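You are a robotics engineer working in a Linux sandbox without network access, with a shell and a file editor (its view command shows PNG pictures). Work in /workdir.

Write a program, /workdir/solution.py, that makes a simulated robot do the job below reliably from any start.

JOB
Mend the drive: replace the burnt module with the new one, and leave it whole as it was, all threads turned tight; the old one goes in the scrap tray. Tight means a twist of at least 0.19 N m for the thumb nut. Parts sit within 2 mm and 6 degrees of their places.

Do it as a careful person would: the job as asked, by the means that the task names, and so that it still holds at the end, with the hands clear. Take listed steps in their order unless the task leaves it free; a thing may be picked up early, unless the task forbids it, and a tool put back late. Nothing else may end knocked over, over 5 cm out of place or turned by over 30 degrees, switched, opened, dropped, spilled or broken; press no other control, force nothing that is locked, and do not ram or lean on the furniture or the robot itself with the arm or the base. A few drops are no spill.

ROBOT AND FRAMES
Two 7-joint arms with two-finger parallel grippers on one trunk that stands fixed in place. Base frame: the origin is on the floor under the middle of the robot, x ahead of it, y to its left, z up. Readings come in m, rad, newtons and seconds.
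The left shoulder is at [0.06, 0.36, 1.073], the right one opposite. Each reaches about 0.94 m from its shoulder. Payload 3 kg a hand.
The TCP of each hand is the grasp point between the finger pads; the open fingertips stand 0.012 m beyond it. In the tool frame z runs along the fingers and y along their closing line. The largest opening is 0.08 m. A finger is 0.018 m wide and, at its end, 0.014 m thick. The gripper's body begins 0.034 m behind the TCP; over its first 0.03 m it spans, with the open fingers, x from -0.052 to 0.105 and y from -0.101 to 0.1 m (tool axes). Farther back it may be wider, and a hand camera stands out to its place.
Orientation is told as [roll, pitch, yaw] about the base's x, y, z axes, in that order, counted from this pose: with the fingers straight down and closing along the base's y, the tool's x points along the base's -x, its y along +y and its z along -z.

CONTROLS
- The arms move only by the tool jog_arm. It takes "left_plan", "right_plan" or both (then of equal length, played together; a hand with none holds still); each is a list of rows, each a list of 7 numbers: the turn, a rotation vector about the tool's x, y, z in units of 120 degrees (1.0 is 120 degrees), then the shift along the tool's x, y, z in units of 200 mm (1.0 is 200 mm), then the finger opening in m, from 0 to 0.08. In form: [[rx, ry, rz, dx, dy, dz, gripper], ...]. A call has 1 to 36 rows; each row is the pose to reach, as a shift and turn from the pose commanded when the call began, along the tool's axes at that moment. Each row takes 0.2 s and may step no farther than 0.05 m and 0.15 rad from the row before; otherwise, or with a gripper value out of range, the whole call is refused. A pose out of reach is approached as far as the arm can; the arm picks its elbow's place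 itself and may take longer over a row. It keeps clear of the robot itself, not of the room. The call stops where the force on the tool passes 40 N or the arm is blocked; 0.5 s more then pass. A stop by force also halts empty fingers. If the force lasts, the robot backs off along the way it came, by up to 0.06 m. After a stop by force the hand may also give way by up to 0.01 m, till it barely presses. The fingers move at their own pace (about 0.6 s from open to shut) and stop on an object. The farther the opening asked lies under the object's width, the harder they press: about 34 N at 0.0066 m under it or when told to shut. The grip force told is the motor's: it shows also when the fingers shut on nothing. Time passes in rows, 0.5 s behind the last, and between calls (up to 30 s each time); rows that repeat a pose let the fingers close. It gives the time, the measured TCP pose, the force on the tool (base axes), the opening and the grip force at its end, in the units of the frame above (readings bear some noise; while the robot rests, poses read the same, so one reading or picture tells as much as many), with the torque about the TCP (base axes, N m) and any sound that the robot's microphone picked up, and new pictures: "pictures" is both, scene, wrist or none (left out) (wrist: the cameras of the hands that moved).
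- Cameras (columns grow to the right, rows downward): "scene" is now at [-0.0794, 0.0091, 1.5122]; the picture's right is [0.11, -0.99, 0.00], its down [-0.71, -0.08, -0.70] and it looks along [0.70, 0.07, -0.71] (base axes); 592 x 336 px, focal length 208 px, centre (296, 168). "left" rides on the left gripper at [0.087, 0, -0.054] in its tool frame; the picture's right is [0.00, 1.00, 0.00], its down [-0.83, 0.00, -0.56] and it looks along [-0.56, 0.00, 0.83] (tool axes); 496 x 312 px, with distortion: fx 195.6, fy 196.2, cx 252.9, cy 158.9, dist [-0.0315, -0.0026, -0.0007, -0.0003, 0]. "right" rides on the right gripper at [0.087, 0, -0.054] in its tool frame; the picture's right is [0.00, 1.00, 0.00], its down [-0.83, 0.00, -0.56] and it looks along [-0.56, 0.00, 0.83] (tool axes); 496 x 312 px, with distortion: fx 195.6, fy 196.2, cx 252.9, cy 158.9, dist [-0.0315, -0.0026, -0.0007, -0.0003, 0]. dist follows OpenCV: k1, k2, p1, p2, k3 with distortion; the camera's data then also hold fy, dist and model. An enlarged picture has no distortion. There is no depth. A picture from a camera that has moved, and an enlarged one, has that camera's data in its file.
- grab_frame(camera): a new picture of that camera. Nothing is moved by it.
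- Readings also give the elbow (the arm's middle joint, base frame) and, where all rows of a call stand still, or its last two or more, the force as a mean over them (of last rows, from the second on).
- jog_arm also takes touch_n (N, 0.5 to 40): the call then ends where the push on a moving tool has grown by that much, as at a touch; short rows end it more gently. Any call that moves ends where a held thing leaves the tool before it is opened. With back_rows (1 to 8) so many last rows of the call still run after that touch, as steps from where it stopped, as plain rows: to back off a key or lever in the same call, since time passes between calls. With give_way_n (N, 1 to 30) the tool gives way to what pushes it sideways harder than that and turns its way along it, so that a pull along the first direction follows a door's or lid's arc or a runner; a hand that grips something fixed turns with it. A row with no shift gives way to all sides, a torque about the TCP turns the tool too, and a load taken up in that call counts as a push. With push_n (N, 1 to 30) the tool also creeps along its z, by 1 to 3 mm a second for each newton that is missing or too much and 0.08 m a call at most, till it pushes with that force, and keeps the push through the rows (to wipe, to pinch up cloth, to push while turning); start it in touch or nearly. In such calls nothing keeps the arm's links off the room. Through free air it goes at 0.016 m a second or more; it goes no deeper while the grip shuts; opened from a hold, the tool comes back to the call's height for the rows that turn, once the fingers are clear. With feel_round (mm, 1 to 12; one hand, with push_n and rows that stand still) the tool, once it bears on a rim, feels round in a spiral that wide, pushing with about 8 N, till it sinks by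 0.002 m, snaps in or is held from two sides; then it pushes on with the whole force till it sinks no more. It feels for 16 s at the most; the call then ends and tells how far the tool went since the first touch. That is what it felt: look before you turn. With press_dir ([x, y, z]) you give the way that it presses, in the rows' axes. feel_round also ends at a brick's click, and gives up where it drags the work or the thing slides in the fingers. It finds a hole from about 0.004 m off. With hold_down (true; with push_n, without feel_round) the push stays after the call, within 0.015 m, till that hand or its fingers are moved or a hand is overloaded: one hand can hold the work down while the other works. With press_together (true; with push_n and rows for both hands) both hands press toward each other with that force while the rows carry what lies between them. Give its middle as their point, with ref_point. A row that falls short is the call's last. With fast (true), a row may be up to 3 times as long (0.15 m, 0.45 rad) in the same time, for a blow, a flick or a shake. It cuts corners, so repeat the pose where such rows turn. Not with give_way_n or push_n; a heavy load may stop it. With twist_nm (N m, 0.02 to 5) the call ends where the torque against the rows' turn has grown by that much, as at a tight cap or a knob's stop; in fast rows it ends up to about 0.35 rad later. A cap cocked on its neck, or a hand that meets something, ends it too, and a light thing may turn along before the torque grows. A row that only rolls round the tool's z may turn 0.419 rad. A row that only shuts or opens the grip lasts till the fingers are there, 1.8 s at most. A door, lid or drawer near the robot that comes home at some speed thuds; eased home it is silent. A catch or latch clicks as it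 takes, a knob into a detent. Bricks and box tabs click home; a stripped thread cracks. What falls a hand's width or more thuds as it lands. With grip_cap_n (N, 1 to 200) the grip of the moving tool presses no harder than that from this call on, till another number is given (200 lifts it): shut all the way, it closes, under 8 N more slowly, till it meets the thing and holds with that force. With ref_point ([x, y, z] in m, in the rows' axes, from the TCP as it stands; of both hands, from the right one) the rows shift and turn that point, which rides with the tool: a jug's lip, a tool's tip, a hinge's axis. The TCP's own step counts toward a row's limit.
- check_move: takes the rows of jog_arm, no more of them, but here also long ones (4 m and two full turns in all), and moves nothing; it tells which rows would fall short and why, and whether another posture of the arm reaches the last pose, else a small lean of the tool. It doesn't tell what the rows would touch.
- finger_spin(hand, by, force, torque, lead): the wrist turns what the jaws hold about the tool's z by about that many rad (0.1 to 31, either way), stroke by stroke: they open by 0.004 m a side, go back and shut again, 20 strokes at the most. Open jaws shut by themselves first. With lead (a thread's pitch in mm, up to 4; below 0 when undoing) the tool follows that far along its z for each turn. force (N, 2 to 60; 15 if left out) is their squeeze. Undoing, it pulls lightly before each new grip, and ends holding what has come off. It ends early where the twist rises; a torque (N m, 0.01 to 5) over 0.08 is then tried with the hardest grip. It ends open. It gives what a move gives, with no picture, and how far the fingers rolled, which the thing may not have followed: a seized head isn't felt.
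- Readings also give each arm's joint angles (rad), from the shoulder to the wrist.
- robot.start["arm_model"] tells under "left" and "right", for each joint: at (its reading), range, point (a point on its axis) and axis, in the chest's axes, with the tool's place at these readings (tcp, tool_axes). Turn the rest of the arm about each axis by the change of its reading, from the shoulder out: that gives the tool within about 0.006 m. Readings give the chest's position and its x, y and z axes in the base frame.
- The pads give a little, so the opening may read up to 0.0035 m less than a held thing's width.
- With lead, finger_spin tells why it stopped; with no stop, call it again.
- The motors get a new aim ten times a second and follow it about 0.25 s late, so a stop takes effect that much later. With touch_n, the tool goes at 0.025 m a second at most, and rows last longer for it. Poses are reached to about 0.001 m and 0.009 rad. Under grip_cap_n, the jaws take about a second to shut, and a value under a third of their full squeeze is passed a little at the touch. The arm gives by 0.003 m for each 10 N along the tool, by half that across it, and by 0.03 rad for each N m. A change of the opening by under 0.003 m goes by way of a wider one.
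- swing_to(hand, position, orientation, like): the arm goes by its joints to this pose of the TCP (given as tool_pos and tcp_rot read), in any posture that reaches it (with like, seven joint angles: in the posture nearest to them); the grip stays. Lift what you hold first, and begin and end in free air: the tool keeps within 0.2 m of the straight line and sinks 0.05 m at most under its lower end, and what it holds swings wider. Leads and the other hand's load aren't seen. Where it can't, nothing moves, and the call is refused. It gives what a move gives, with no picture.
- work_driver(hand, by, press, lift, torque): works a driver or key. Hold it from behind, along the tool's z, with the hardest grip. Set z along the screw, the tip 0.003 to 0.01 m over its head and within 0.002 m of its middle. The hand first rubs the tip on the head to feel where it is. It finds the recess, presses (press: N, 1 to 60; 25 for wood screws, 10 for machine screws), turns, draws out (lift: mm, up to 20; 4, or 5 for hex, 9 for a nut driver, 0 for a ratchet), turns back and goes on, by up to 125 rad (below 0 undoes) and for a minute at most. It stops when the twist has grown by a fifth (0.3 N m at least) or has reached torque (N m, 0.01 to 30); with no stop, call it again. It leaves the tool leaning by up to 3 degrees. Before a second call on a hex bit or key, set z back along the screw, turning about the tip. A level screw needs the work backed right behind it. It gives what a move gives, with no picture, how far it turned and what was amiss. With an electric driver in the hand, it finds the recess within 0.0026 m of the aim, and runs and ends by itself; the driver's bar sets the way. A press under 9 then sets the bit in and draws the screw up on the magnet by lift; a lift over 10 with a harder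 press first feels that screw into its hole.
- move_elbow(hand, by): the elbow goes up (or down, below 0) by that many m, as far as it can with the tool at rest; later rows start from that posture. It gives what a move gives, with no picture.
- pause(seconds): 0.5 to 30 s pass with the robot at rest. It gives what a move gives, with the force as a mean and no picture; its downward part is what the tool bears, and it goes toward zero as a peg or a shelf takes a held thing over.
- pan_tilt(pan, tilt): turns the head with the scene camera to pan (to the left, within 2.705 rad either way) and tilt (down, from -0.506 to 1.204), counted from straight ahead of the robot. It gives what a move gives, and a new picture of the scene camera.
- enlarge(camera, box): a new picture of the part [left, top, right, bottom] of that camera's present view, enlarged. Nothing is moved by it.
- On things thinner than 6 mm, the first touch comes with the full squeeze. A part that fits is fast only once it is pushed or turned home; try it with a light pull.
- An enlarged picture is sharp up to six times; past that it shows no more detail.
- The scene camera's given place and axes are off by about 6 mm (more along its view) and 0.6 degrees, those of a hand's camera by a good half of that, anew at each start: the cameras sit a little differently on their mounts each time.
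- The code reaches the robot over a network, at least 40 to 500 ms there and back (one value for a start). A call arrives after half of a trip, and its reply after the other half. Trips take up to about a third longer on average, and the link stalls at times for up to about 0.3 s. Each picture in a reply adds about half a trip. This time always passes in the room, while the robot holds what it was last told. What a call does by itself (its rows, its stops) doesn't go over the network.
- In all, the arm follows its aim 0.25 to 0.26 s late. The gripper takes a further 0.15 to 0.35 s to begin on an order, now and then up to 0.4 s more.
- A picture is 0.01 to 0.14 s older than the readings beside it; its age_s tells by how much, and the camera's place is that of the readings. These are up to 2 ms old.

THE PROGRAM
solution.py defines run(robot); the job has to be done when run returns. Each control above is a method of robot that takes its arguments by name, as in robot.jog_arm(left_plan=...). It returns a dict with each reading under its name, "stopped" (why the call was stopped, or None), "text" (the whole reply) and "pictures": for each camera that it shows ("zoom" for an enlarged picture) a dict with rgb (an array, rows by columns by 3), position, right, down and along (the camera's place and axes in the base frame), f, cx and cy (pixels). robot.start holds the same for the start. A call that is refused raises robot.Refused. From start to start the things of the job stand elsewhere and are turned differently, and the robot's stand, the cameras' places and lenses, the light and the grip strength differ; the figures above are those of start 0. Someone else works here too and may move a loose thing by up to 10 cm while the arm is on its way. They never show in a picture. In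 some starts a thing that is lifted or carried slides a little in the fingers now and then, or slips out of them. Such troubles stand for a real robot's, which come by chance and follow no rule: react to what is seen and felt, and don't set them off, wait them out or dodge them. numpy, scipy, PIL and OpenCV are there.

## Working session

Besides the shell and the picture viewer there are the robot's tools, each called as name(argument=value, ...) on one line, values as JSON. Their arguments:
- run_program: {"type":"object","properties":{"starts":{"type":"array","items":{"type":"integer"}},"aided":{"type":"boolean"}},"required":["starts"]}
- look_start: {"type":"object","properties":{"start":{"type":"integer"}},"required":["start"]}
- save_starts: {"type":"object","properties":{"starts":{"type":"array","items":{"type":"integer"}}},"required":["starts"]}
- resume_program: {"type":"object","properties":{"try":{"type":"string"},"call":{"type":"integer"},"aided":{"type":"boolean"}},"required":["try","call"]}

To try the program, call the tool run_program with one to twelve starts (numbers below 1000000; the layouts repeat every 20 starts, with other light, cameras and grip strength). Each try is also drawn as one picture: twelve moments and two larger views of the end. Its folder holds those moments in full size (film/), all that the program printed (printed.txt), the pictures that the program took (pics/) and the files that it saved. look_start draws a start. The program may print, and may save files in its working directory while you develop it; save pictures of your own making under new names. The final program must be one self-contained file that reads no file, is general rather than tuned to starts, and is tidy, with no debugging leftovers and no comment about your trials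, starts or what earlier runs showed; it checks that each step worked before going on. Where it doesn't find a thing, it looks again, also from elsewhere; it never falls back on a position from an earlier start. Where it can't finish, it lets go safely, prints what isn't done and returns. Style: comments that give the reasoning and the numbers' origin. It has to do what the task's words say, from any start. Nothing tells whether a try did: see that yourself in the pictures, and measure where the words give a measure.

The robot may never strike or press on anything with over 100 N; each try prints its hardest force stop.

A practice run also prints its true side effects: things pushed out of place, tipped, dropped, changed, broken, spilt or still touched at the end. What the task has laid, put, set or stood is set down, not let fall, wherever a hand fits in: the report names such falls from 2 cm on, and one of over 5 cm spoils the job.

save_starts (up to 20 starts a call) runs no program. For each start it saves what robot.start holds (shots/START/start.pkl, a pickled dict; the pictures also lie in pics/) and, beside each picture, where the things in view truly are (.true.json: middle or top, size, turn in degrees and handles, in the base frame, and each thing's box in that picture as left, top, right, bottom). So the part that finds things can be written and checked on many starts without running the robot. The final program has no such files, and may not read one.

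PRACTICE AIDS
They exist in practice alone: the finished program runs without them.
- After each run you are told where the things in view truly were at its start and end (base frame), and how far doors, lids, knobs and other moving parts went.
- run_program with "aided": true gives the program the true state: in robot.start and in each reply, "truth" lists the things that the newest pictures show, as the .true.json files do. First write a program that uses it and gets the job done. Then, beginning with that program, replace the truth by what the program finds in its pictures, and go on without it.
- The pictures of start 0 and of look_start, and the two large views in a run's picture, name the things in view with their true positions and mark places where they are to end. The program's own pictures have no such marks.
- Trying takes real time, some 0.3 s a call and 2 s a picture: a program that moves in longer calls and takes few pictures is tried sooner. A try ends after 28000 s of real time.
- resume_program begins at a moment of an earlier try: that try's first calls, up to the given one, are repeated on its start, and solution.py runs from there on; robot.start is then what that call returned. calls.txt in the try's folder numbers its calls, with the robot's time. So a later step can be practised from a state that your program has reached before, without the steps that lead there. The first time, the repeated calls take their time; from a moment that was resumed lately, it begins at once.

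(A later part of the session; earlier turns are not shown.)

```bash
cd /workdir; cat src/g_job.py
```

```text
# ---------------------------------------------------------------- the job

STROKE = 2 * WRIST_PLAY + 0.012  # three quarters of a turn, so that the pads meet flats again
PITCH = 1 * MM  # of the studs' thread
THREAD = 6.0  # turns from where a nut takes to where it meets the guard, 6 mm lower
NUT_OPEN = 0.035
NUT_HOLD = 0.0205  # a light hold for running the nut, which lets it find its own axis
TIGHT = 0.42  # N m: 0.19 is asked; rubbing and the readings' noise may make up another 0.2
BEAR_DOWN = 4.5 * MM  # some 10 N on the nut; under its own 13 N alone the drive would turn along


class Job(Scene):
    """The steps of the job. Each can be begun anew after a Trouble, from whatever state that left."""

    def __init__(self, robot):
        super().__init__(robot)
        self.dragged = np.zeros(3)  # how far the drive was slid
        self.tried = []  # tool poses of the grips tried on fallen parts
        self.turns = dict.fromkeys(self.nuts, 0.0)  # how far each nut has been screwed on again

    # ------------------------------------------------------------ first look

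    def find_bench(self):
        """Find the mat with the head's camera. Returns its near part's middle and the heading across it."""
        picture = self.robot.start["pictures"]["scene"]
        for pan in (0.2, -0.3, 0.7, None):
            if self.bench.see_mat([View(picture, frame())]):
                near = self.bench.places[self.bench.mat & (length(self.bench.places[..., :2] - SHOULDER) < REACH)]
                if len(near):
                    sides = np.diff(self.bench.corners[:3], axis=0)
                    across = sides[np.argmin(length(sides))]
                    return near.mean(0), wrap(np.arctan2(across[1], across[0]), np.pi)
            if pan is not None:
                picture = self.robot.pan_tilt(pan=pan, tilt=0.8)["pictures"]["scene"]
        raise Trouble("the bench isn't found")

    def survey(self):
        """Look over the bench from high up until the drive, the tray and the new module are found."""
        middle, yaw = self.find_bench()
        wanted, views = (*self.supports, self.new), []
        for thing in wanted:
            thing.put(None)
        for ahead, aside, swing in ((-0.09, 0.14, 0), (-0.09, -0.12, 0), (-0.02, 0, 0.8), (-0.02, 0, -0.8), (0, -0.2, 0)):
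            place = carry(standing(middle, yaw), (ahead, aside, 0.31))  # the leaflets are 0.27 m high
            self.go(raised(self.hand.pose, max(0, place[2] - self.hand.pose[2, 3])),
                    tool(within_reach(place), yaw + swing), opening=WIDE)
            if not views:
                view = self.look()
                green = view.coloured("green") > 0
                if green.mean() > 0.05:
                    self.balance = MAT_RGB / np.median(view.rgb[green] * 255, 0)
            views.append(self.look())
            if len(views) < 2 or not self.bench.see_mat(views):
                continue
            for thing in wanted:
                fit = max((fit for view in views for fit in self.search(view, thing)), key=evidence, default=NO_FIT)
                if fit.share >= GLIMPSED:
                    thing.put(self.turned_as_before(thing, fit.pose))
            if all(thing.local is not None for thing in wanted if thing is not self.plate):
                return views
        raise Trouble("not found: " + ", ".join(thing.name for thing in wanted if thing.local is None))

    def calibrate(self, wide):
        """Fit the camera's mount and the drive's pose together, in pictures from all round the drive.

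        Turning the hand tells the mount's shift from the drive's; moving it does so for their headings.
        """
        views = []
        for wrist, aside, height in ((0.4, 0.03, 0.16), (-1.3, -0.03, 0.14), (-3.0, 0.02, 0.15)):
            heading = standing(self.drive.pose[:3, 3], bearing(self.drive.middle) + wrist)
            self.travel(tool(within_reach(carry(heading, (0, aside, height))), yaw_of(heading)))
            views.append(self.look_at(self.drive, 0.02))
        parts = [(member.shape, frame() if member is self.drive else member.local) for member in self.group(self.drive)]
        fits = [self.match([view], self.drive, [self.drive.pose], grid(*[spread(0.016, 0.002)] * 3), 2 * MM,
                           np.array([0.01, 0.01, 0.03, 3 * MM, 3 * MM, 3 * MM])) for view in views]
        if min(fit.share for fit in fits) < SEEN:
            raise Trouble("the drive isn't where it was seen")
        # Each picture alone puts the drive a little elsewhere: by the mount's shift, turned with the hand.
        rows = np.vstack([np.hstack([np.eye(3)[:, :2], -view.pose[:3, :3]]) for view in views])
        seen = np.concatenate([fit.pose[:3, 3] - self.drive.pose[:3, 3] for fit in fits])
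        solved = np.linalg.lstsq(rows, seen, rcond=None)[0]
        pose = standing(self.drive.pose[:3, 3] + (*solved[:2], 0), yaw_of(fits[0].pose))
        for group in (views, views + wide):
            mount = self.mount @ frame(solved[2:]) if group is views else views[0].mount
            for view in group:
                view.mount, view.others = mount, []
            pose = refine(group, parts, pose, LEVEL, slack=2 * MM, mount_freedom=MOUNT).pose
        if any(refine([view], parts, pose, 0 * LEVEL).share < 0.85 * fit.share for view, fit in zip(views, fits)):
            raise Trouble("the pictures of the drive don't agree")
        self.mount = views[0].mount
        self.drive.put(pose)
        return views

    def get_bearings(self):
        Hand(self.robot, "right").move(tool((0.35, -0.40, 1.15), 0))  # out of the left arm's way
        wide = self.survey()
        close = self.calibrate(wide)
        for thing in (self.tray, self.plate, self.new):
            for view in wide:
                self.notice(thing, view)
        self.bench.see_mat(wide + close)
        self.bench.see_strangers(wide + close, self.bodies())

    # ------------------------------------------------------------ taking and setting down

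    def find_drive(self, view=None):
        """Measure the drive from where the hand is. False if it had to be searched for."""
        if self.spot(self.drive, view):
            return True
        self.seek(self.drive)
        return False

    def locate(self, thing, goal):
        """Measure a part from right above it, or search for it."""
        for _ in range(3):
            if thing.lost:
                break
            self.hover(thing, yaw_of(thing.pose @ self.best_grip(thing, goal)))
            view = self.look_at(thing.carrier or thing)
            if thing.carrier is not self.drive or self.find_drive(view):
                if self.spot(thing, view):
                    return
                break
        self.seek(thing)

    def is_on_drive(self, thing):
        return np.all(np.abs(carry(inv(self.drive.pose), thing.middle)[:2]) < self.drive.size[:2] / 2 + 0.01)

    def way_out(self, thing, pose):
        """For a module between the studs, the level direction out to the side of the tool pose; else zero."""
        x, y, z = carry(inv(self.drive.pose), thing.middle)
        if thing not in (self.burnt, self.new) or abs(x) > 0.012 or abs(y) > 0.025 or z > 0.045:
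            return np.zeros(3)
        return self.drive.pose[:3, 1] * np.sign(carry(inv(self.drive.pose) @ pose, (0, 0, -0.05))[1])

    def best_grip(self, thing, goal):
        cloud, relief = hand_cloud(thing.width + 0.01), self.bench.relief(self.bodies(but=[thing]), 0)
        return min(thing.grips, key=lambda grip: sum(self.awkwardness(pose @ grip, cloud, relief)
                                                     for pose in (thing.pose, goal) if pose is not None))

    def loose_grip(self, thing):
        """A free grip, with its width, on a part that lies anyhow: a new one that is firm and rights the part."""
        options, relief = [], self.bench.relief([], 0)
        for grip, width, area in thing.loose_grips():
            pose, cloud = thing.pose @ grip, hand_cloud(width + 0.012)
            if self.bench.headroom(relief, carry(pose, cloud)) > 1.5 * MM:
                lever = length((carry(pose, (0, 0, 0.006)) - thing.middle)[:2])
                again = sum(np.all(np.array(apart(pose, other)) < (0.01, 20 * DEG)) for other in self.tried)
                cost = (thing.rest(grip)[0] + 20 * MM ** 2 / area + 10 * lever + 0.1 * (np.pi - tilt_of(pose))
                        + self.awkwardness(pose, cloud, relief) + 0.6 * again)
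                options.append((cost, grip, width))
        for margin in (2.5 * MM, MM, 0):
            for _, grip, width in sorted(options, key=lambda option: option[0]):
                if self.is_free(thing.pose @ grip, width + 0.012, margin):
                    self.tried.append(thing.pose @ grip)
                    return grip, width
        raise Trouble(f"there is no room for the fingers round the {thing.name}")

    def shut_on(self, thing, grip, width):
        self.hand.grip(0.0)
        if abs(self.hand.gap + 0.001 - width) > 0.003:  # the pads give about 1 mm
            raise Trouble(f"the fingers didn't close on the {thing.name}")
        self.grasped = self.hand.gap
        thing.put(self.hand.pose @ inv(grip), self.hand)

    def take(self, thing, grip, width):
        """Shut the fingers on a part with the tool at grip, and lift it clear."""
        target = thing.pose @ grip
        above = thing.shape.highest(thing.pose) + 0.019 - target[2, 3]  # the fingertips 5 mm over its top
        out = self.way_out(thing, target)  # the fingers pass the studs by 2 mm only, so they come from the side
        self.travel(frame(0.03 * out) @ raised(target, above + 0.01), width + (0.010 if out.any() else 0.014))
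        thing.lose()  # should it not end in the fingers, they may have pushed it
        self.settle(frame(0.004 * out) @ raised(target, above))
        if self.touch(target, 10, step=4 * MM) > 3 * MM:
            raise Trouble(f"the fingers met something on the way to the {thing.name}")
        if apart(self.hand.pose, target)[0] > 0.7 * MM:
            self.settle(target)
        if thing in self.nuts and tilt_of(target) > 175 * DEG and abs(thing.pose[2, 2]) > 0.98:
            self.find_flats(WRIST_MIDDLE)
        self.shut_on(thing, grip, width)
        self.lift()
        self.inspect_load()

    def pick(self, thing, goal=None):
        """Take a part from wherever it is, with a grip that also suits the goal pose.

        One that has fallen is first stood up on the mat, in up to three moves. Scrap is taken as it lies.
        """
        for _ in range(5):
            self.locate(thing, goal)
            grip = self.best_grip(thing, goal)
            if thing.carrier is self.drive or (tilt_of(thing.pose) < 4 * DEG
                                               and self.is_free(thing.pose @ grip, thing.width + 0.01)):
                return self.take(thing, grip, thing.width)
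            self.take(thing, *self.loose_grip(thing))
            if thing.is_scrap:
                return None
            self.park()
        raise Trouble(f"the {thing.name} can't be stood up")

    def lift(self):
        """Straight up, just clear of the ground or else off the studs; a module leaves between them."""
        thing, start = self.held, self.hand.pose
        out, on_drive, height = self.way_out(thing, start), self.is_on_drive(thing), SPARE + 0.003
        if on_drive and thing not in (self.burnt, self.new):
            height += BENCH + STUD_TOP * MM - thing.shape.lowest(thing.pose)
        # The drive would come along at some 12 N. A stop or two may be only rubbing on the studs.
        if all(self.touch(raised(start, height), 8, step=5 * MM) < -3 * MM for _ in range(3)):
            self.go(start, step=0.005)
            self.release(self.drive if on_drive else None)
            raise Trouble(f"the {thing.name} doesn't come free")
        if out.any():
            self.go(frame(0.01 * out) @ raised(start, height), frame(0.06 * out) @ raised(start, height), step=0.015)

    def release(self, carrier=None):
        thing, start = self.held, self.hand.pose
        thing.put(thing.pose, carrier)
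        out = self.way_out(thing, start)
        self.hand.grip(min(WIDE, self.hand.gap + 0.011))
        self.go(frame(0.004 * out) @ raised(start, 0.012), frame(0.012 * out) @ raised(start, 0.03), step=0.01)

    def over(self, place):
        """The tool pose in which the load touches the place, a frame on its support."""
        grip = inv(self.held.local)
        return place @ self.held.rest(grip)[1] @ grip

    def set_down(self, place, carrier=None):
        """Lower the load until it stands on the place, and let go."""
        thing, target = self.held, self.over(place)
        distance, angle = apart(self.hand.pose, raised(target, SPARE))
        if distance > 0.015 or angle > 3 * DEG:
            self.travel(raised(target, SPARE))
        if self.touch(raised(target, -4 * MM), 5) > 8 * MM:
            raise Trouble(f"something is in the way under the {thing.name}")
        settled = place @ thing.rest(inv(thing.local))[2]
        thing.put(frame((self.hand.pose - target)[:3, 3] * (1, 1, 0)) @ settled, self.hand)
        self.release(carrier)
        if tilt_of(settled) > DEG or apart(settled, self.hand.pose @ inv(target) @ place)[1] > 3 * DEG:
            thing.lose()

    def parking_place(self):
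        """A place for the load on free mat nearby, with room for the hand and away from the edge."""
        thing, bench, over = self.held, self.bench, self.over(frame())
        relief, cloud = bench.relief(self.bodies(), 6 * MM), hand_cloud(min(WIDE, thing.width + 0.02))
        room = bench.distance(bench.mat & (relief < BENCH + MM))
        radius = max(thing.size[0] / 2, 0.034)  # the open fingers need that much round a small part
        is_plain = tilt_of(over) > 155 * DEG and thing.rest(inv(thing.local))[0] < 1
        wanted = radius + (0.015 if is_plain else 0.1)  # and a hand that leans, now or to right it, much more
        cost = (length(bench.places - self.hand.pose[:3, 3] * (1, 1, 0) - UP * BENCH)
                + 6 * np.maximum(0, wanted - room) + 2 * np.maximum(0, 0.1 - bench.distance(bench.top))
                + 30 * np.maximum(0, length(bench.places[..., :2] - SHOULDER) - REACH + 0.02))
        cost = np.where(room > radius, cost, np.inf)[::5, ::5]
        nearest = [k for k in np.argsort(cost, axis=None)[:120] if np.isfinite(cost.flat[k])]
        if not nearest:
            raise Trouble(f"there is no room to set the {thing.name} down")
        yaw = yaw_of(self.hand.pose) - yaw_of(over)
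        options = [(cost.flat[k], standing(bench.places[::5, ::5].reshape(-1, 3)[k], yaw + swing))
                   for k in nearest for swing in np.arange(8) * np.pi / 4]
        return min(options, key=lambda option: option[0] + self.awkwardness(option[1] @ over, cloud, relief))[1]

    def park(self):
        place = self.parking_place()
        try:
            self.travel(raised(self.over(place), SPARE + 0.004))
< truncated lines 265-349 >
...lf.go(raised(self.hand.pose, target[2, 3] + mouth + 0.006 - self.hand.pose[2, 3]), step=0.005)
        else:
            raise Trouble(f"the {thing.name} doesn't go down to its place")
        thing.put(self.drive.pose @ seat, self.hand)
        self.release(self.drive)
        self.check_seated(thing)

    def check_hold(self):
        """A load that has slid far is better set down and taken anew."""
        distance, angle = min((apart(inv(self.held.local), grip) for grip in self.held.grips), key=lambda gap: gap[1])
        if distance > 0.007 or angle > 8 * DEG:
            raise Trouble(f"the {self.held.name} has slid in the fingers")

    def check_seated(self, thing):
        """See that a part sits within the 2 mm and 6 degrees that are asked. If not, a look from aside decides."""
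        believed = thing.local
        for swing in (0, np.copysign(0.7, WRIST_MIDDLE - self.hand.wrist)):
            self.hover(thing, yaw_of(self.hand.pose) + swing)
            view = self.look_at(self.drive)
            if not self.find_drive(view):
                view = self.look_at(self.drive)
            thing.local = believed
            if self.spot(thing, view):
                distance, angle = apart(thing.local, thing.seat)
                if distance < 1.9 * MM and abs(wrap(angle, np.pi)) < 5 * DEG:
                    return
        raise Trouble(f"the {thing.name} isn't seen in its place")

    # ------------------------------------------------------------ the nuts

    def slide_drive(self, way):
        """Take the whole drive by its stack and slide it along the mat."""
        fan = self.layers[1]
        cloud, relief = hand_cloud(WIDE), self.bench.relief([], 0)
        grip = min((grip @ turn((0, lean, 0)) for grip in fan.grips for lean in (0, -0.17, 0.17)),
                   key=lambda grip: self.awkwardness(fan.pose @ grip, cloud, relief))
        self.hover(self.drive, yaw_of(fan.pose @ grip))
        if not self.find_drive():
            raise Trouble("the drive was moved")
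        target = raised(fan.pose @ grip, 0.001)
        short = max(0, stretch_of(target) - 0.8)  # the wide fingers make up for what the arm lacks
        target[:2, 3] -= short * (target[:2, 3] - SHOULDER) / length(target[:2, 3] - SHOULDER)
        self.travel(raised(target, 0.04), WIDE)
        self.settle(raised(target, 0.028))
        if self.touch(target, 10, step=4 * MM) > 3 * MM:
            raise Trouble("the fingers met something on the way to the drive")
        self.hand.grip(0.0)
        start, before = self.hand.pose, self.drive.pose
        self.go(raised(start, 0.002), frame(way) @ raised(start, 0.002), frame(way) @ start, step=0.003)
        self.drive.put(frame((self.hand.pose - start)[:3, 3] * (1, 1, 0)) @ before)
        self.dragged += (self.drive.pose - before)[:3, 3]
        self.hand.grip(0.07)
        self.go(raised(self.hand.pose, 0.045), step=0.015)
        self.hover(self.drive, yaw_of(self.hand.pose))
        self.find_drive()

    def bring_within_reach(self):
        """Turning a nut needs the hand upright over it, which a stretched arm can't do."""
        far = max((carry(self.drive.pose, nut.seat[:3, 3])[:2] - SHOULDER for nut in self.nuts), key=length)
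        if length(far) > REACH + 0.008:
            self.slide_drive(-np.array([*far, 0]) * (1 - (REACH - 0.002) / length(far)))

    def slide_back(self):
        """Leave the drive within 2 cm of where it stood; the last bit may be beyond the arm."""
        if length(self.dragged) > 0.03:
            self.slide_drive(self.dragged * (0.02 / length(self.dragged) - 1))

    def nut_grip(self, nut, wrist):
        """The tool pose at the nut, on its flats, with the last joint as near to that angle as they allow."""
        yaw = bearing(nut.middle) + wrist
        return tool(carry(nut.pose, nut.grips[0][:3, 3]), yaw + wrap(yaw_of(nut.pose) - yaw, np.pi / 4))

    def find_flats(self, wrist):
        """Across its corners the nut is 1.5 mm wider, and the hold is unsteady; roll towards that wrist angle then."""
        self.hand.grip(NUT_HOLD)
        if self.hand.gap > 0.0246:
            self.hand.roll(np.copysign(np.pi / 8, wrap(wrist_of(self.hand.pose) - wrist)), NUT_OPEN)

    def straddle(self, nut, wrist):
        """Bring the open fingers round a nut on its stud. False if none is seen there from any side."""
        for heading in (wrist, WRIST_MIDDLE, 2 * WRIST_MIDDLE - wrist, wrist):
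            self.bring_within_reach()
            self.travel(raised(self.nut_grip(nut, heading), 0.04), 0.06)
            view = self.look_at(self.drive)
            if self.find_drive(view) and self.nut_height(nut, view) is not None:
                break
        else:
            nut.lose()
            return False
        target = self.nut_grip(nut, wrist)
        if heading != wrist:
            self.travel(raised(target, 0.04))
        self.go(raised(target, 0.016), opening=NUT_OPEN + 0.003)
        self.settle(raised(target, 0.016))
        if self.touch(target, 10, step=4 * MM) > 3 * MM:
            raise Trouble(f"the fingers met something on the way to the {nut.name}")
        self.settle(target)
        return True

    def unscrew(self, nut):
        """Undo a nut stroke by stroke until a light pull lifts it, and set it aside."""
        if nut.carrier is not self.drive or not self.straddle(nut, WRIST_MIDDLE - WRIST_PLAY):
            return self.set_aside(nut)
        self.find_flats(WRIST_MIDDLE - WRIST_PLAY)
        turns_left = THREAD + 0.2 - (nut.local[2, 3] - nut.seat[2, 3]) / PITCH
        for stroke in range(15):
            if self.hand.roll(-STROKE, NUT_HOLD if stroke else 0.0, PITCH):  # the first one breaks it loose
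                raise Trouble(f"the {nut.name} doesn't turn")
            turns_left -= STROKE / (2 * np.pi)
            if turns_left < 0:
                on_thread = self.hand.pose
                if not self.hand.move(raised(on_thread, 5 * MM), step=MM, touch_n=3.5):
                    break
                self.hand.move(on_thread)
            self.hand.roll(STROKE, NUT_OPEN)
        else:
            raise Trouble(f"the {nut.name} doesn't come off")
        self.shut_on(nut, nut.grips[0], nut.width)
        self.lift()
        self.inspect_load()
        return self.park()

    def start_nut(self, nut):
        """Set a nut on its stud and turn it until the thread has taken it."""
        self.bring_within_reach()
        self.pick(nut)
        stud = nut.seat[:3, 3] * (1, 1, 0) + UP * STUD_TOP * MM

        def over_stud(height):
            tip = carry(self.drive.pose, stud) + UP * height
            upright = tool((0, 0, 0), bearing(tip) + WRIST_MIDDLE + WRIST_PLAY)
            return frame(tip - carry(upright, nut.local[:3, 3])) @ upright

        self.travel(over_stud(SPARE + 0.002))
        self.line_up(lambda: over_stud(0.004))
        if length(nut.local[:2, 3]) > 3.5 * MM or nut.local[2, 3] > 0.022 or np.pi - tilt_of(nut.local) > 4 * DEG:
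            raise Trouble(f"the {nut.name} has slid in the fingers")
        # Over the stud it sinks by 4 mm. If it bears on the tip instead, the hand feels round for the hole.
        if self.touch(over_stud(-0.006), 5, step=1.5 * MM) > 4 * MM:
            self.hand.grip(0.0, push_n=5, feel_round=3)
            self.check_load()
        if (self.hand.pose - over_stud(-0.006))[2, 3] > 4 * MM:
            raise Trouble(f"the {nut.name} doesn't go onto its stud")
        axis = [float(nut.local[0, 3]), 0.0, 0.0]
        self.turns[nut] = 0.0
        self.screw(nut, STROKE, 0.0, step=0.3, push_n=4, ref_point=axis)
        self.check_load()
        nut.put(standing([*carry(self.drive.pose, stud)[:2], nut.pose[2, 3]], yaw_of(self.hand.pose)), self.drive)
        self.hand.roll(-STROKE, NUT_OPEN, ref_point=axis)

    def screw(self, nut, angle, opening, **options):
        """Roll the hand with the nut and count how far that went. Returns why it was stopped, if so."""
        heading, wrist = yaw_of(self.hand.pose), self.hand.wrist
        stopped = self.hand.roll(angle, opening, **options)
        roughly = wrist - self.hand.wrist  # the other joints take a small part of the turn
        self.turns[nut] += (roughly + wrap(heading - yaw_of(self.hand.pose) - roughly)) / (2 * np.pi)
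        return stopped

    def screw_on(self, nut):
        """Run a nut down to just over the guard.

        The stack stands on the narrow module, so a nut that goes farther alone tips it and jams. There is
        no twist to tell of that, so the turns are counted. The pictures are too coarse for it (they read
        0.35 mm low, give or take as much), but they show if the thread didn't take at once.
        """
        if nut.carrier is not self.drive or not self.straddle(nut, WRIST_MIDDLE + WRIST_PLAY):
            self.start_nut(nut)
        misses, stops = [], 0
        for _ in range(16):
            view = self.look_at(self.drive)
            height = self.nut_height(nut, view) if self.find_drive(view) else None
            if height is None:
                raise Trouble(f"the {nut.name} isn't seen on its stud")
            misses.append(THREAD - (height + 0.35 * MM) / PITCH - self.turns[nut])
            if len(misses) > 2 and abs(np.median(misses[-3:])) > 0.55:
                self.turns[nut] += np.median(misses[-3:])
                misses = []
            left = (THREAD - 0.04 - self.turns[nut]) * 2 * np.pi
            if (left < 0.15 and height < MM) or (stops and height < 1.5 * MM):
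                return
            if stops > 1:
                self.unscrew(nut)
                raise Trouble(f"the {nut.name} was cocked")
            if left < 0.15:
                continue
            target = tool(carry(nut.pose, nut.grips[0][:3, 3]), yaw_of(self.hand.pose))
            if apart(self.hand.pose, target)[0] > 0.8 * MM:
                self.go(target)
            self.hand.grip(NUT_HOLD)
            start = self.hand.wrist
            options = {"push_n": 4, "step": 0.3} if height > 5.6 * MM else {"twist_nm": 0.12, "pitch": PITCH}
            stops = stops + 1 if self.screw(nut, min(left, STROKE), NUT_HOLD, **options) else 0
            nut.put(standing(nut.pose[:3, 3], yaw_of(self.hand.pose)), self.drive)
            flats = np.clip(int((start - self.hand.wrist) / (np.pi / 4) + 0.2), 0, 6)
            self.hand.roll(-flats * np.pi / 4, NUT_OPEN)
        raise Trouble(f"the {nut.name} doesn't run down")

    def wring(self):
        """Turn in small steps until the nut sets the full twist against the resting hand. False at the wrist's end.

        The twist rises by about 0.6 N m a radian. If it stays over 0.33 N m for eight steps, or the
        nut's corners begin to spread the pads, no more is to be had, and that is well over what is asked.
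        """
        twists, gap = [0.0], self.hand.gap
        while self.hand.wrist > WRIST_MIDDLE - WRIST_PLAY:
            if self.hand.roll(0.12 if len(twists) > 1 and twists[-1] < 0.22 else 0.05, 0.0, PITCH) or len(twists) > 80:
                raise Trouble("the hand can't turn the nut")
            twists.append(self.hand.twist)
            high = sum(twist > 0.33 for twist in twists)
            if np.mean(twists[-2:]) > TIGHT or high > 7 or (high and self.hand.gap > gap + 0.5 * MM):
                return True
        return False

    def tighten(self, nut):
        near = apart(self.hand.pose, self.nut_grip(nut, wrist_of(self.hand.pose)))[0] < 3 * MM
        if not near and not self.straddle(nut, WRIST_MIDDLE + WRIST_PLAY):
            raise Trouble(f"the {nut.name} isn't seen on its stud")
        for _ in range(3):
            self.find_flats(WRIST_MIDDLE)
            self.hand.grip(0.0)
            self.hand.advance(BEAR_DOWN)
            tight = self.wring()
            self.hand.advance(-BEAR_DOWN)
            nut.put(standing(nut.pose[:3, 3], yaw_of(self.hand.pose)), self.drive)
            if tight:
                self.hand.grip(NUT_OPEN)
                return self.go(raised(self.hand.pose, 0.03), step=0.01)
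            self.hand.roll(-STROKE, NUT_OPEN)
        raise Trouble(f"the {nut.name} doesn't get tight")

    # ------------------------------------------------------------ all of it

    def recover(self):
        """Empty the hand and get it clear, whatever it was doing."""
        self.check_load()
        if self.held:
            if self.is_on_drive(self.held) and self.held.pose[2, 3] < BENCH + STUD_TOP * MM + 0.005:
                self.lift()
            self.park()
        else:
            self.hand.grip(min(WIDE, max(self.hand.gap + 0.01, NUT_OPEN)))
            self.go(raised(self.hand.pose, 0.03), step=0.008)

    def attempt(self, action, *arguments, tries=8):
        for left in reversed(range(tries)):
            try:
                if left < tries - 1:
                    self.recover()
                return action(*arguments)
            except (Trouble, self.robot.Refused) as trouble:
                if not left:
                    raise Trouble(trouble) from trouble
                print(f"Trying again, as {trouble}.")

    def finish(self):
        """Check the whole once more."""
        self.hover(self.drive, bearing(self.drive.middle) - 0.5)
        self.check_seated(self.layers[-1])
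        view = self.look_at(self.drive)
        for nut in self.nuts:
            height = self.nut_height(nut, view)
            if height is None or height > 1.5 * MM:
                raise Trouble(f"the {nut.name} isn't seen down on the guard")

    def withdraw(self):
        self.travel(tool(within_reach([*(self.hand.pose[:2, 3] + SHOULDER) / 2 + (0.15, 0), BENCH + 0.3]), 0), WIDE)

    def steps(self):
        return [("find the things", self.get_bearings),
                *((f"take the {nut.name} off", self.unscrew, nut) for nut in self.nuts),
                *((f"lift the {part.name} off", self.set_aside, part) for part in reversed(self.layers)),
                ("scrap the burnt module", self.scrap, self.burnt),
                *((f"fit the {part.name}", self.fit, part) for part in (self.new, *self.layers)),
                *((f"screw the {nut.name} on", self.screw_on, nut) for nut in self.nuts),
                *((f"tighten the {nut.name}", self.tighten, nut) for nut in reversed(self.nuts)),
                ("slide the drive back", self.slide_back),
                ("check the drive", self.finish)]


def run(robot):
    job = Job(robot)
    steps = job.steps()
    try:
        while steps:
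            job.attempt(*steps[0][1:])
            steps.pop(0)
    except Trouble as trouble:
        print(f"Stopped, as {trouble}. Not done: " + "; ".join(step[0] for step in steps))
    try:
        if steps:
            job.attempt(job.recover, tries=2)
        job.attempt(job.withdraw, tries=2)
    except Trouble:
        print("The hand can't be taken clear.")
    if not steps:
        print("The drive is mended, both nuts are tight and the burnt module lies in the scrap tray.")
```

```bash
cd /workdir; sed -n 255,352p src/g_job.py
```

```text
            raise Trouble(f"there is no room to set the {thing.name} down")
        yaw = yaw_of(self.hand.pose) - yaw_of(over)
        options = [(cost.flat[k], standing(bench.places[::5, ::5].reshape(-1, 3)[k], yaw + swing))
                   for k in nearest for swing in np.arange(8) * np.pi / 4]
        return min(options, key=lambda option: option[0] + self.awkwardness(option[1] @ over, cloud, relief))[1]

    def park(self):
        place = self.parking_place()
        try:
            self.travel(raised(self.over(place), SPARE + 0.004))
            self.inspect_load()
            self.set_down(place)
        except Trouble:
            self.bench.mat &= length(self.bench.places - place[:3, 3]) > 0.03
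            raise

    # ------------------------------------------------------------ the parts' ways

    def set_aside(self, thing):
        self.pick(thing)
        self.park()

    def scrap(self, thing):
        """Lay the burnt module flat in the middle of the tray."""
        self.pick(thing)
        for _ in range(3):
            cloud, relief = hand_cloud(thing.width + 0.012), self.bench.relief(self.bodies(), 2 * MM)
            over = self.over(frame())
            place = min((standing(UP * 4 * MM, yaw) for yaw in np.arange(24) * 15 * DEG),
                        key=lambda place: self.awkwardness(self.tray.pose @ place @ over, cloud, relief))
            if thing.rest(inv(thing.local))[0] > 0.5 or not self.is_free(self.tray.pose @ place @ over, self.hand.gap):
                raise Trouble(f"the {thing.name} can't be laid in the tray from this grip")
            self.travel(raised(self.tray.pose @ place @ over, 0.04))
            expected = self.tray.pose
            if not self.spot(self.tray):
                self.seek(self.tray)
            elif apart(expected, self.tray.pose)[0] < 0.015:
                break
        else:
            raise Trouble("the tray doesn't stay put")
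        self.inspect_load()
        self.set_down(self.tray.pose @ place, self.tray)
        self.locate(thing, None)
        if not self.is_in_tray(thing):
            raise Trouble(f"the {thing.name} isn't in the tray")

    def is_in_tray(self, thing):
        x, y, z = carry(inv(self.tray.pose), thing.middle)
        return abs(x) < 0.04 and abs(y) < 0.03 and z < 0.022

    def line_up(self, aim):
        """Bring the load to the tool pose aim(), as measured anew from there in pictures of load and drive."""
        for _ in range(4):
            before = aim()
            if not self.inspect_load():
                raise Trouble(f"the {self.held.name} isn't seen in the fingers")
            if not self.find_drive():
                raise Trouble("the drive was moved")
            self.settle(aim())
            if apart(before, aim())[0] < 2 * MM:
                return

    def fit(self, thing):
        """Lower a layer over the studs, or the new module into its socket."""
        is_module = thing is self.new
        self.pick(thing, self.drive.pose @ thing.seat)
        cloud, relief = hand_cloud(self.hand.gap), self.bench.relief(self.bodies(), 0)
        seat = min((thing.seat @ turn(UP * flip) for flip in (0, np.pi)),
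                   key=lambda s: self.awkwardness(self.drive.pose @ s @ inv(thing.local), cloud, relief)
                   + 0.2 * apart(s, thing.seat)[1] / np.pi)  # the same way round as it was, if the arm can

        def seated():
            return self.drive.pose @ seat @ inv(thing.local)

        mouth = 4 * MM if is_module else STUD_TOP * MM - seat[2, 3]  # where it first meets socket or studs
        if is_module:
            self.travel(backed(seated(), 0.06, mouth + SPARE))
            self.inspect_load()
            self.check_hold()
            self.go(backed(seated(), 0.008, mouth + 0.009), step=0.015)
        else:
            self.travel(raised(seated(), mouth + SPARE + 0.002))
        for miss in ((0, 0), (0, 0), (1, 0), (-1, 0), (0, 1), (0, -1)):
            self.line_up(lambda: raised(seated(), mouth + 0.004))
            self.check_hold()
            target = frame(self.drive.pose[:3, :2] @ miss * MM) @ seated()
            if any(miss):
                self.settle(raised(target, mouth + 0.004))
            short = self.touch(raised(target, max(mouth - 0.005, 0)), 10, step=1.5 * MM)
            if short < 2 * MM and not is_module:
                short = self.touch(target, 12, step=4 * MM)
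            if short < 2 * MM:
                self.touch(raised(target, -1.5 * MM), 6, step=MM)
                break
            self.go(raised(self.hand.pose, target[2, 3] + mouth + 0.006 - self.hand.pose[2, 3]), step=0.005)
        else:
            raise Trouble(f"the {thing.name} doesn't go down to its place")
        thing.put(self.drive.pose @ seat, self.hand)
```

```bash
cd /workdir; cat src/f_look.py
```

```text
# ---------------------------------------------------------------- knowing where things are

SEEN = 0.42  # true fits bear out over half of a thing's edges, chance fits a third at most
GLIMPSED = 0.3  # enough for a find from afar, which a closer look checks
CONFIRMED = 3.5  # evidence from three close pictures; a nut gives 6 or more, clutter 2
LEVEL = np.array([0, 0, 0.03, 2 * MM, 2 * MM, 0])  # freedom of a thing that stands on a known height
LOOSE = np.array([0.12, 0.12, 0.05, 3 * MM, 3 * MM, 4 * MM])  # of a thing that lies anyhow
PINCHED = np.array([0.005, 0.05, 0.005, 2 * MM, 0.4 * MM, 2 * MM])  # between the pads, in the tool's axes
MOUNT = np.array([0.006, 0.006, 0.006, 4 * MM, 4 * MM, 5 * MM])  # the hand camera's stated error
SPARE = 0.014  # height kept free under hand and load, which may slide some 5 mm in the fingers

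# How a fallen part may be tipped, as (axis, angle): onto a face, or else propped on something.
LYING = [(0, 0), (0, 180), (0, 90), (90, 90)]
LEANING = [(axis, angle) for axis in (0, 90) for angle in range(18, 180, 18) if angle != 90]


class Scene:
    """The things of the job, the looking for them, and moves that keep clear of them."""

    def __init__(self, robot):
        self.robot, self.hand, self.bench = robot, Hand(robot, "left"), Bench()
        self.lens = robot.start["pictures"]["left"]
        self.mount, self.balance, self.offsets = frame(), 1.0, []
        self.grasped = 0.0  # the fingers' gap when they took their load
        self.drive = Thing("drive", drive_shape(), (150, 110, 20), ("blue", "yellow"), symmetry=1)
        self.tray = Thing("scrap tray", tray_shape(), (110, 90, 25), ("red",))
        self.plate = Thing("spares plate", plate_shape(), (70, 60, 8), ("pink", "copper"))
        self.burnt, self.new = module("burnt module", ("dark",)), module("new module", ("copper",), ("pale",))
        self.burnt.is_scrap = True
        self.layers = [layer("heat sink", sink_shape(), 24, ("pale", "dark"), 34, 20),
                       layer("fan", fan_shape(), 15, ("dark", "red"), 58, 14.5),
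                       layer("finger guard", guard_shape(), 10, ("yellow",), 73, 13.5)]
        self.nuts = [thumb_nut("first nut", 1), thumb_nut("second nut", -1)]
        self.supports = [self.drive, self.tray, self.plate]
        self.parts = [self.burnt, self.new, *self.layers, *self.nuts]
        for part in (self.burnt, *self.layers, *self.nuts):
            part.carrier, part.local = self.drive, part.seat
        self.note_offset(self.lens)

    @property
    def held(self):
        return next((part for part in self.parts if part.carrier is self.hand), None)

    def group(self, thing):
        """The thing and what it carries."""
        return [thing] + [part for part in self.parts if part.carrier is thing]

    def bodies(self, but=()):
        """(shape, pose) of what stands on the bench and has been found."""
        return [(thing.shape, thing.pose) for thing in (*self.supports, *self.parts)
                if thing not in but and thing.carrier is not self.hand and not thing.lost
                and (thing.carrier or thing).local is not None]

    # ------------------------------------------------------------ pictures

    def note_offset(self, picture):
        """The camera's told pose is steadier than the tool's reading, so the tool's pose is taken from it."""
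        told = Camera(picture, self.mount).told
        self.offsets.append(inv(self.hand.pose) @ told)
        mean = np.mean(self.offsets, 0)
        self.offset = frame(mean[:3, 3], Rotation.from_matrix(mean[:3, :3]).as_matrix())
        self.hand.pose = told @ inv(self.offset)

    def look(self, points=None):
        """A picture of the hand's camera, enlarged round the points if any are given."""
        if points is None:
            picture = self.robot.grab_frame(camera="left")["pictures"]["left"]
        else:
            camera = Camera(self.lens, self.mount)
            camera.told = self.hand.pose @ self.offset
            pixels = np.clip(camera.project(points), 0, camera.size)
            half = camera.size / 2 * np.clip((np.ptp(pixels, axis=0) / camera.size).max(), 0.25, 1)
            middle = np.clip((pixels.min(0) + pixels.max(0)) / 2, half, camera.size - half)
            box = [int(round(side)) for side in (*(middle - half), *(middle + half))]
            picture = self.robot.enlarge(camera="left", box=box)["pictures"]["zoom"]
        self.note_offset(picture)
        view = View(picture, self.mount, self.balance)
        view.hand = [(fingers_shape(self.hand.gap), self.hand.pose)]
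        if self.held:
            view.hand.append((self.held.shape, self.held.pose))
        return view

    def look_at(self, thing, margin=0.012):
        around = grid([-margin, margin], [-margin, margin], [-margin / 2, margin / 2])
        points = np.vstack([hull for member in self.group(thing) for hull in member.shape.hulls(member.pose)])
        return self.look((points[:, None] + around).reshape(-1, 3))

    # ------------------------------------------------------------ fitting

    def match(self, views, thing, poses, shifts, step, freedom, axes=None, keep=3):
        """The best fit of the thing near any of the poses and shifts."""
        parts = [(member.shape, frame() if member is thing else member.local) for member in self.group(thing)]
        for view in views:
            view.others = self.bodies(but=self.group(thing))
        fits = [refine(views, parts, pose, freedom, axes, slack=max(0.6 * step, 1.5 * MM))
                for pose in poses[:1] + scan(views, parts, poses, shifts, step, keep)]
        fits = [fit._replace(share=fit.share * max(self.colour_share(view, thing, fit.pose) for view in views))
                for fit in fits]
        return max(fits, key=evidence)

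    @staticmethod
    def colour_share(view, thing, pose):
        """1 if the thing's colours cover a good part of it. Glare and mirrored mat may take the rest."""
        points = carry(pose, (thing.filling(thing.size[1] / 8) - UP * thing.size[2]) * (0.8, 0.8, 0.5) + UP * thing.size[2])
        points = points[view.shows(points)]
        if len(points) < 10:
            return 0.0
        return min(1.0, sample(view.coloured(*thing.colours), view.project(points)[None]).mean() / 0.25)

    @staticmethod
    def turned_as_before(thing, pose):
        """Of the poses that look alike, the one nearest to how the thing stood (or to the base's axes)."""
        before = frame() if thing.local is None else thing.pose
        count = thing.symmetry or 360
        return min((pose @ turn(UP * 2 * np.pi * k / count) for k in range(count)), key=lambda p: apart(p, before)[1])

    def spot(self, thing, view=None):
        """Measure a thing that stands within some 10 mm of where it is expected. False if it doesn't."""
        view = view or self.look_at(thing)
        step = 2 * MM
        swings = spread(8 * DEG, min(4 * DEG, 2 * step / thing.size[0])) if thing.symmetry else [0]
        poses = [standing(thing.pose[:3, 3], yaw) @ frame(axes=thing.pose[:3, :3]) for yaw in sorted(swings, key=abs)]
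        freedom = LEVEL * (1, 1, 0, 1, 1, 1) if not thing.symmetry and tilt_of(thing.pose) < DEG else LEVEL
        fit = self.match([view], thing, poses, grid(spread(0.01, step), spread(0.01, step), [0]), step, freedom)
        if fit.share < SEEN:
            return False
        thing.put(fit.pose, thing.carrier)
        if len(self.group(thing)) > 1:  # what it carries has some play, so its own edges have the last word
            view.others = self.bodies(but=[thing])
            own = refine([view], [(thing.shape, frame())], fit.pose, LEVEL, slack=0.6 * MM)
            thing.put(own.pose if own.share else fit.pose)
        return True

    def nut_height(self, nut, view):
        """How high over its seat the nut stands on its stud, or None if it isn't there."""
        seat = self.drive.pose @ nut.seat
        freedom = np.array([0.01, 0.01, 0, 0.2 * MM, 0.2 * MM, 2 * MM])
        fit = self.match([view], nut, [seat], grid([0], [0], np.arange(-2, 12) * MM), MM, freedom)
        if fit.share < SEEN:
            return None
        height = fit.pose[2, 3] - seat[2, 3]
        nut.put(standing(seat[:3, 3] + UP * height, yaw_of(nut.pose)), self.drive)
        return height

    def inspect_load(self):
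        """Measure how the load sits in the fingers; it may have slid or swung about the closing line."""
        thing = self.held
        view = self.look_at(thing)
        view.hand = view.hand[:1]
        for swing, slide in ((20 * DEG, 9 * MM), (60 * DEG, 15 * MM)):
            poses = [self.hand.pose @ turn((0, part, 0)) @ thing.local for part in sorted(spread(swing, 4 * DEG), key=abs)]
            shifts = grid(spread(slide, 1.5 * MM), [0], spread(slide, 1.5 * MM)) @ self.hand.pose[:3, :3].T
            fit = self.match([view], thing, poses, shifts, 1.5 * MM, PINCHED, self.hand.pose, keep=4)
            if fit.share >= SEEN:
                thing.put(fit.pose, self.hand)
                return True
        return False

    # ------------------------------------------------------------ searching

    def likely_places(self, view, thing, colours):
        """Where patches of the thing's colours and size lie, as points on whatever is under them."""
        unhidden, half = view.unhidden(self.bodies(but=self.supports + self.group(thing))), thing.size[2] / 2
        chart = self.bench.chart(view, view.coloured(*colours) * unhidden, half)
        chart *= self.bench.top & (self.bench.strangers == 0)
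        side = thing.size[1] / self.bench.CELL
        patch = cv2.GaussianBlur(chart, (0, 0), side / 3) - cv2.GaussianBlur(chart, (0, 0), side)
        rows, columns = np.nonzero((patch == cv2.dilate(patch, np.ones((int(side) | 1,) * 2))) & (patch > 0.06))
        relief = self.bench.relief(self.bodies(but=self.group(thing)) if thing in self.parts else [], 0)
        places = []
        for k in np.argsort(-patch[rows, columns])[:5]:
            low = self.bench.places[rows[k], columns[k]] + UP * half
            ray = low + np.outer(np.linspace(0.1, 0, 101) / (view.eye[2] - low[2]), view.eye - low)
            floor = self.bench.at(relief, ray)
            sunk = ray[:, 2] - half - floor
            hit = np.argmax((sunk < 1e-5) & (sunk > -2 * MM))  # a ray that runs into a wall goes on behind it
            places.append(np.array([*ray[hit, :2], floor[hit]]))
        return places

    @staticmethod
    def attitudes(thing, tips, step):
        """The thing on the origin, tipped in each of these ways and at all headings."""
        poses = []
        for tipped in (thing.laid(*tip) for tip in tips):
            sweep = 2 * np.pi / (thing.symmetry or 360) if abs(tipped[2, 2]) > 0.99 else 2 * np.pi
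            poses += [turn(UP * yaw) @ tipped for yaw in np.arange(0, sweep, min(15 * DEG, 2.5 * step / thing.size[0]))]
        return poses

    def search(self, view, thing, tips=LYING[:1]):
        """Fits of the thing at the likely places of the picture."""
        reach = 0.006 + thing.size[0] / 8
        step = reach / 6
        shifts, poses = grid(spread(reach, step), spread(reach, step), [0]), self.attitudes(thing, tips, step)
        return [self.match([view], thing, [frame(place) @ pose for pose in poses], shifts, step, LEVEL, keep=2 + len(tips))
                for place in self.likely_places(view, thing, thing.top_colours if len(tips) == 1 else thing.colours)]

    def notice(self, thing, view):
        """Update a thing's place from a wide picture, if that should show it."""
        if thing.local is not None and view.shows(thing.middle[None]).any() and not self.spot(thing, view):
            fit = max(self.search(view, thing), key=evidence, default=NO_FIT)
            if fit.share >= SEEN:
                thing.put(self.turned_as_before(thing, fit.pose))

    def seek(self, thing):
        """Find a thing that was moved or has fallen: from above its last place, then from round about."""
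        last, is_part, checked = thing.pose, thing in self.parts, []
        if is_part:
            thing.lose()
        if thing is self.drive:  # its studs may now be anywhere round the hand
            self.go(raised(self.hand.pose, max(0, BENCH + 0.2 - self.hand.pose[2, 3])), step=0.025)
        for ahead, aside, wrist in ((0, 0, -0.5), (0, 0, -2.6), (0, 0, 1.4), (-0.12, 0.15, -0.5), (-0.12, -0.15, -0.5),
                                    (0.1, 0.15, 0), (0.1, -0.15, -1)):
            heading = standing(last[:3, 3], bearing(last[:3, 3]) + wrist)
            self.travel(tool(within_reach([*carry(heading, (ahead - 0.03, aside, 0))[:2], BENCH + 0.2]), yaw_of(heading)))
            view = self.look()
            if is_part:  # these may have been moved as well, and the part may lie on one of them
                for support in self.supports:
                    self.notice(support, view)
            fits = self.search(view, thing, LYING if is_part else LYING[:1])
            if is_part and not ahead:  # most often it has dropped straight down, perhaps along the studs
                near = self.look(last[:3, 3] + grid([-0.06, 0.06], [-0.06, 0.06], [BENCH - last[2, 3], 0]))
                drops = grid(spread(9 * MM, 3 * MM), spread(9 * MM, 3 * MM), np.arange(BENCH - last[2, 3], 3 * MM, 3 * MM))
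                fits += [self.match([near], thing, [last], drops, 3 * MM, LOOSE), *self.search(near, thing, LYING)]
            fits = [fit for fit in fits if fit.share >= GLIMPSED]
            for fit in sorted(fits, key=lambda fit: -evidence(fit) / (0.2 + apart(fit.pose, last)[0]))[:3]:
                middle = carry(fit.pose, UP * thing.size[2] / 2)
                if all(length(middle - other) > 0.012 for other in checked):
                    checked.append(middle)
                    if self.confirm(thing, fit.pose):
                        return
        raise Trouble(f"the {thing.name} isn't found")

    def confirm(self, thing, pose):
        """Check a find from close by. For a part, pictures from three sides settle how it lies."""
        before = thing.pose
        thing.put(self.turned_as_before(thing, pose))
        if thing not in self.parts:
            self.hover(thing, yaw_of(self.hand.pose))
            if self.spot(thing):
                return True
            thing.put(before)
            return False
        views = []
        for wrist in np.array([-2.1, 0, 2.1]) * (1 if self.hand.wrist < WRIST_MIDDLE else -1):
            self.hover(thing, bearing(thing.middle) + WRIST_MIDDLE + wrist)
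            views.append(self.look_at(thing, 0.02))
        poses = [frame(thing.middle - carry(pose, UP * thing.size[2] / 2)) @ pose
                 for pose in self.attitudes(thing, LYING + LEANING, 4 * MM)]
        shifts = grid(spread(0.012, 4 * MM), spread(0.012, 4 * MM), spread(0.008, 4 * MM))
        fit = self.match(views, thing, [thing.pose, *poses], shifts, 4 * MM, LOOSE, keep=12)
        if evidence(fit) < CONFIRMED or fit.share < SEEN or thing.shape.lowest(fit.pose) < BENCH - 3 * MM:
            thing.put(before)
            thing.lose()
            return False
        thing.put(self.turned_as_before(thing, fit.pose))
        return True

    # ------------------------------------------------------------ moving about

    def cloud(self, opening):
        """The hand and its load as points in the tool's frame."""
        if self.held:
            return np.vstack([hand_cloud(self.hand.gap), carry(self.held.local, self.held.filling(4 * MM))])
        return np.vstack([hand_cloud(opening), hand_cloud(self.hand.gap)])

    def check_load(self):
        thing = self.held
        if thing and self.hand.gap < self.grasped - 0.006:
            thing.lose()
            raise Trouble(f"the {thing.name} slipped out of the fingers")

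    def go(self, *path, **options):
        """A move through free air."""
        stopped = self.hand.move(*path, **options)
        self.check_load()
        if stopped:
            raise Trouble(f"the arm was stopped: {stopped}")

    def touch(self, target, force, step=2 * MM):
        """A slow move that ends at a touch. Returns how far it fell short."""
        self.hand.move(target, step=step, touch_n=force)
        self.check_load()
        return self.hand.pose[2, 3] - target[2, 3]

    def settle(self, target):
        """The joints stick, so a move ends up to some mm off; small moves take that out."""
        for _ in range(3):
            self.go(target, step=0.01)
            distance, angle = apart(self.hand.pose, target)
            if distance < 0.7 * MM and angle < 0.008:
                return
        if distance > 3 * MM or angle > 0.03:
            raise Trouble("the hand doesn't get to its place")

    def travel(self, target, opening=None):
        """Go there as low as is safe, so that a load that slips has no long fall."""
        cloud = self.cloud(self.hand.opening if opening is None else opening)
        relief = np.maximum(self.bench.relief(self.bodies(), 8 * MM), BENCH + 0.014)  # the tray may have been moved
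        poses = [self.hand.pose, *self.hand.way([target], 0.008, 0.07)]
        lowest = np.array([pose[2, 3] - self.bench.headroom(relief, carry(pose, cloud)) + SPARE for pose in poses])
        lowest[1:-1] = np.maximum(lowest[1:-1], np.maximum(lowest[:-2], lowest[2:]))  # the arm cuts corners
        lowest[[0, -1]] = np.maximum(lowest[[0, -1]], (poses[0][2, 3], target[2, 3]))
        corners = [0]  # of a string drawn taut over these heights
        while corners[-1] < len(poses) - 1:
            slopes = (lowest[corners[-1] + 1:] - lowest[corners[-1]]) / np.arange(1, len(poses) - corners[-1])
            corners.append(len(poses) - 1 - int(np.argmax(np.round(slopes[::-1], 5))))
        path = [raised(poses[k], lowest[k] - poses[k][2, 3]) for k in corners] + [target]
        path = [pose for last, pose in zip(poses[:1] + path, path) if pose is target or max(apart(last, pose)) > 1e-3]
        self.go(*path, opening=opening, step=0.025 if self.held else 0.04)

    def hover(self, thing, yaw, opening=WIDE):
        """Stand over the thing where the camera sees all of it between the fingers."""
        top = max(member.shape.highest(member.pose) for member in self.group(thing.carrier or thing))
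        pose = tool(within_reach([*thing.middle[:2], top + 0.05]), yaw)
        relief = self.bench.relief(self.bodies(), 8 * MM)
        room = self.bench.headroom(relief, carry(pose, self.cloud(opening)))
        self.travel(raised(pose, max(0, SPARE - room)), None if self.held else opening)

    def is_free(self, pose, opening, margin=MM):
        """Whether the open hand can come straight down to the pose, with that much to spare."""
        points, sky = carry(pose, hand_cloud(opening)), pose[:3, 3] + 10 * UP
        return (self.bench.headroom(BENCH + self.bench.strangers, points) > MM
                and not any(shape.hides(place, points, sky, margin).any() for shape, place in self.bodies()))

    def awkwardness(self, pose, cloud, relief):
        """A cost, about in m of extra way, for a tool pose that is cramped, far out or much turned."""
        return (30 * max(0, -self.bench.headroom(relief, carry(pose, cloud)))
                + 30 * max(0, stretch_of(pose) - REACH)
                + 2 * max(0, abs(wrist_of(pose) - WRIST_MIDDLE) - WRIST_PLAY - 0.2)
                + 0.02 * abs(wrist_of(pose) - self.hand.wrist))
```

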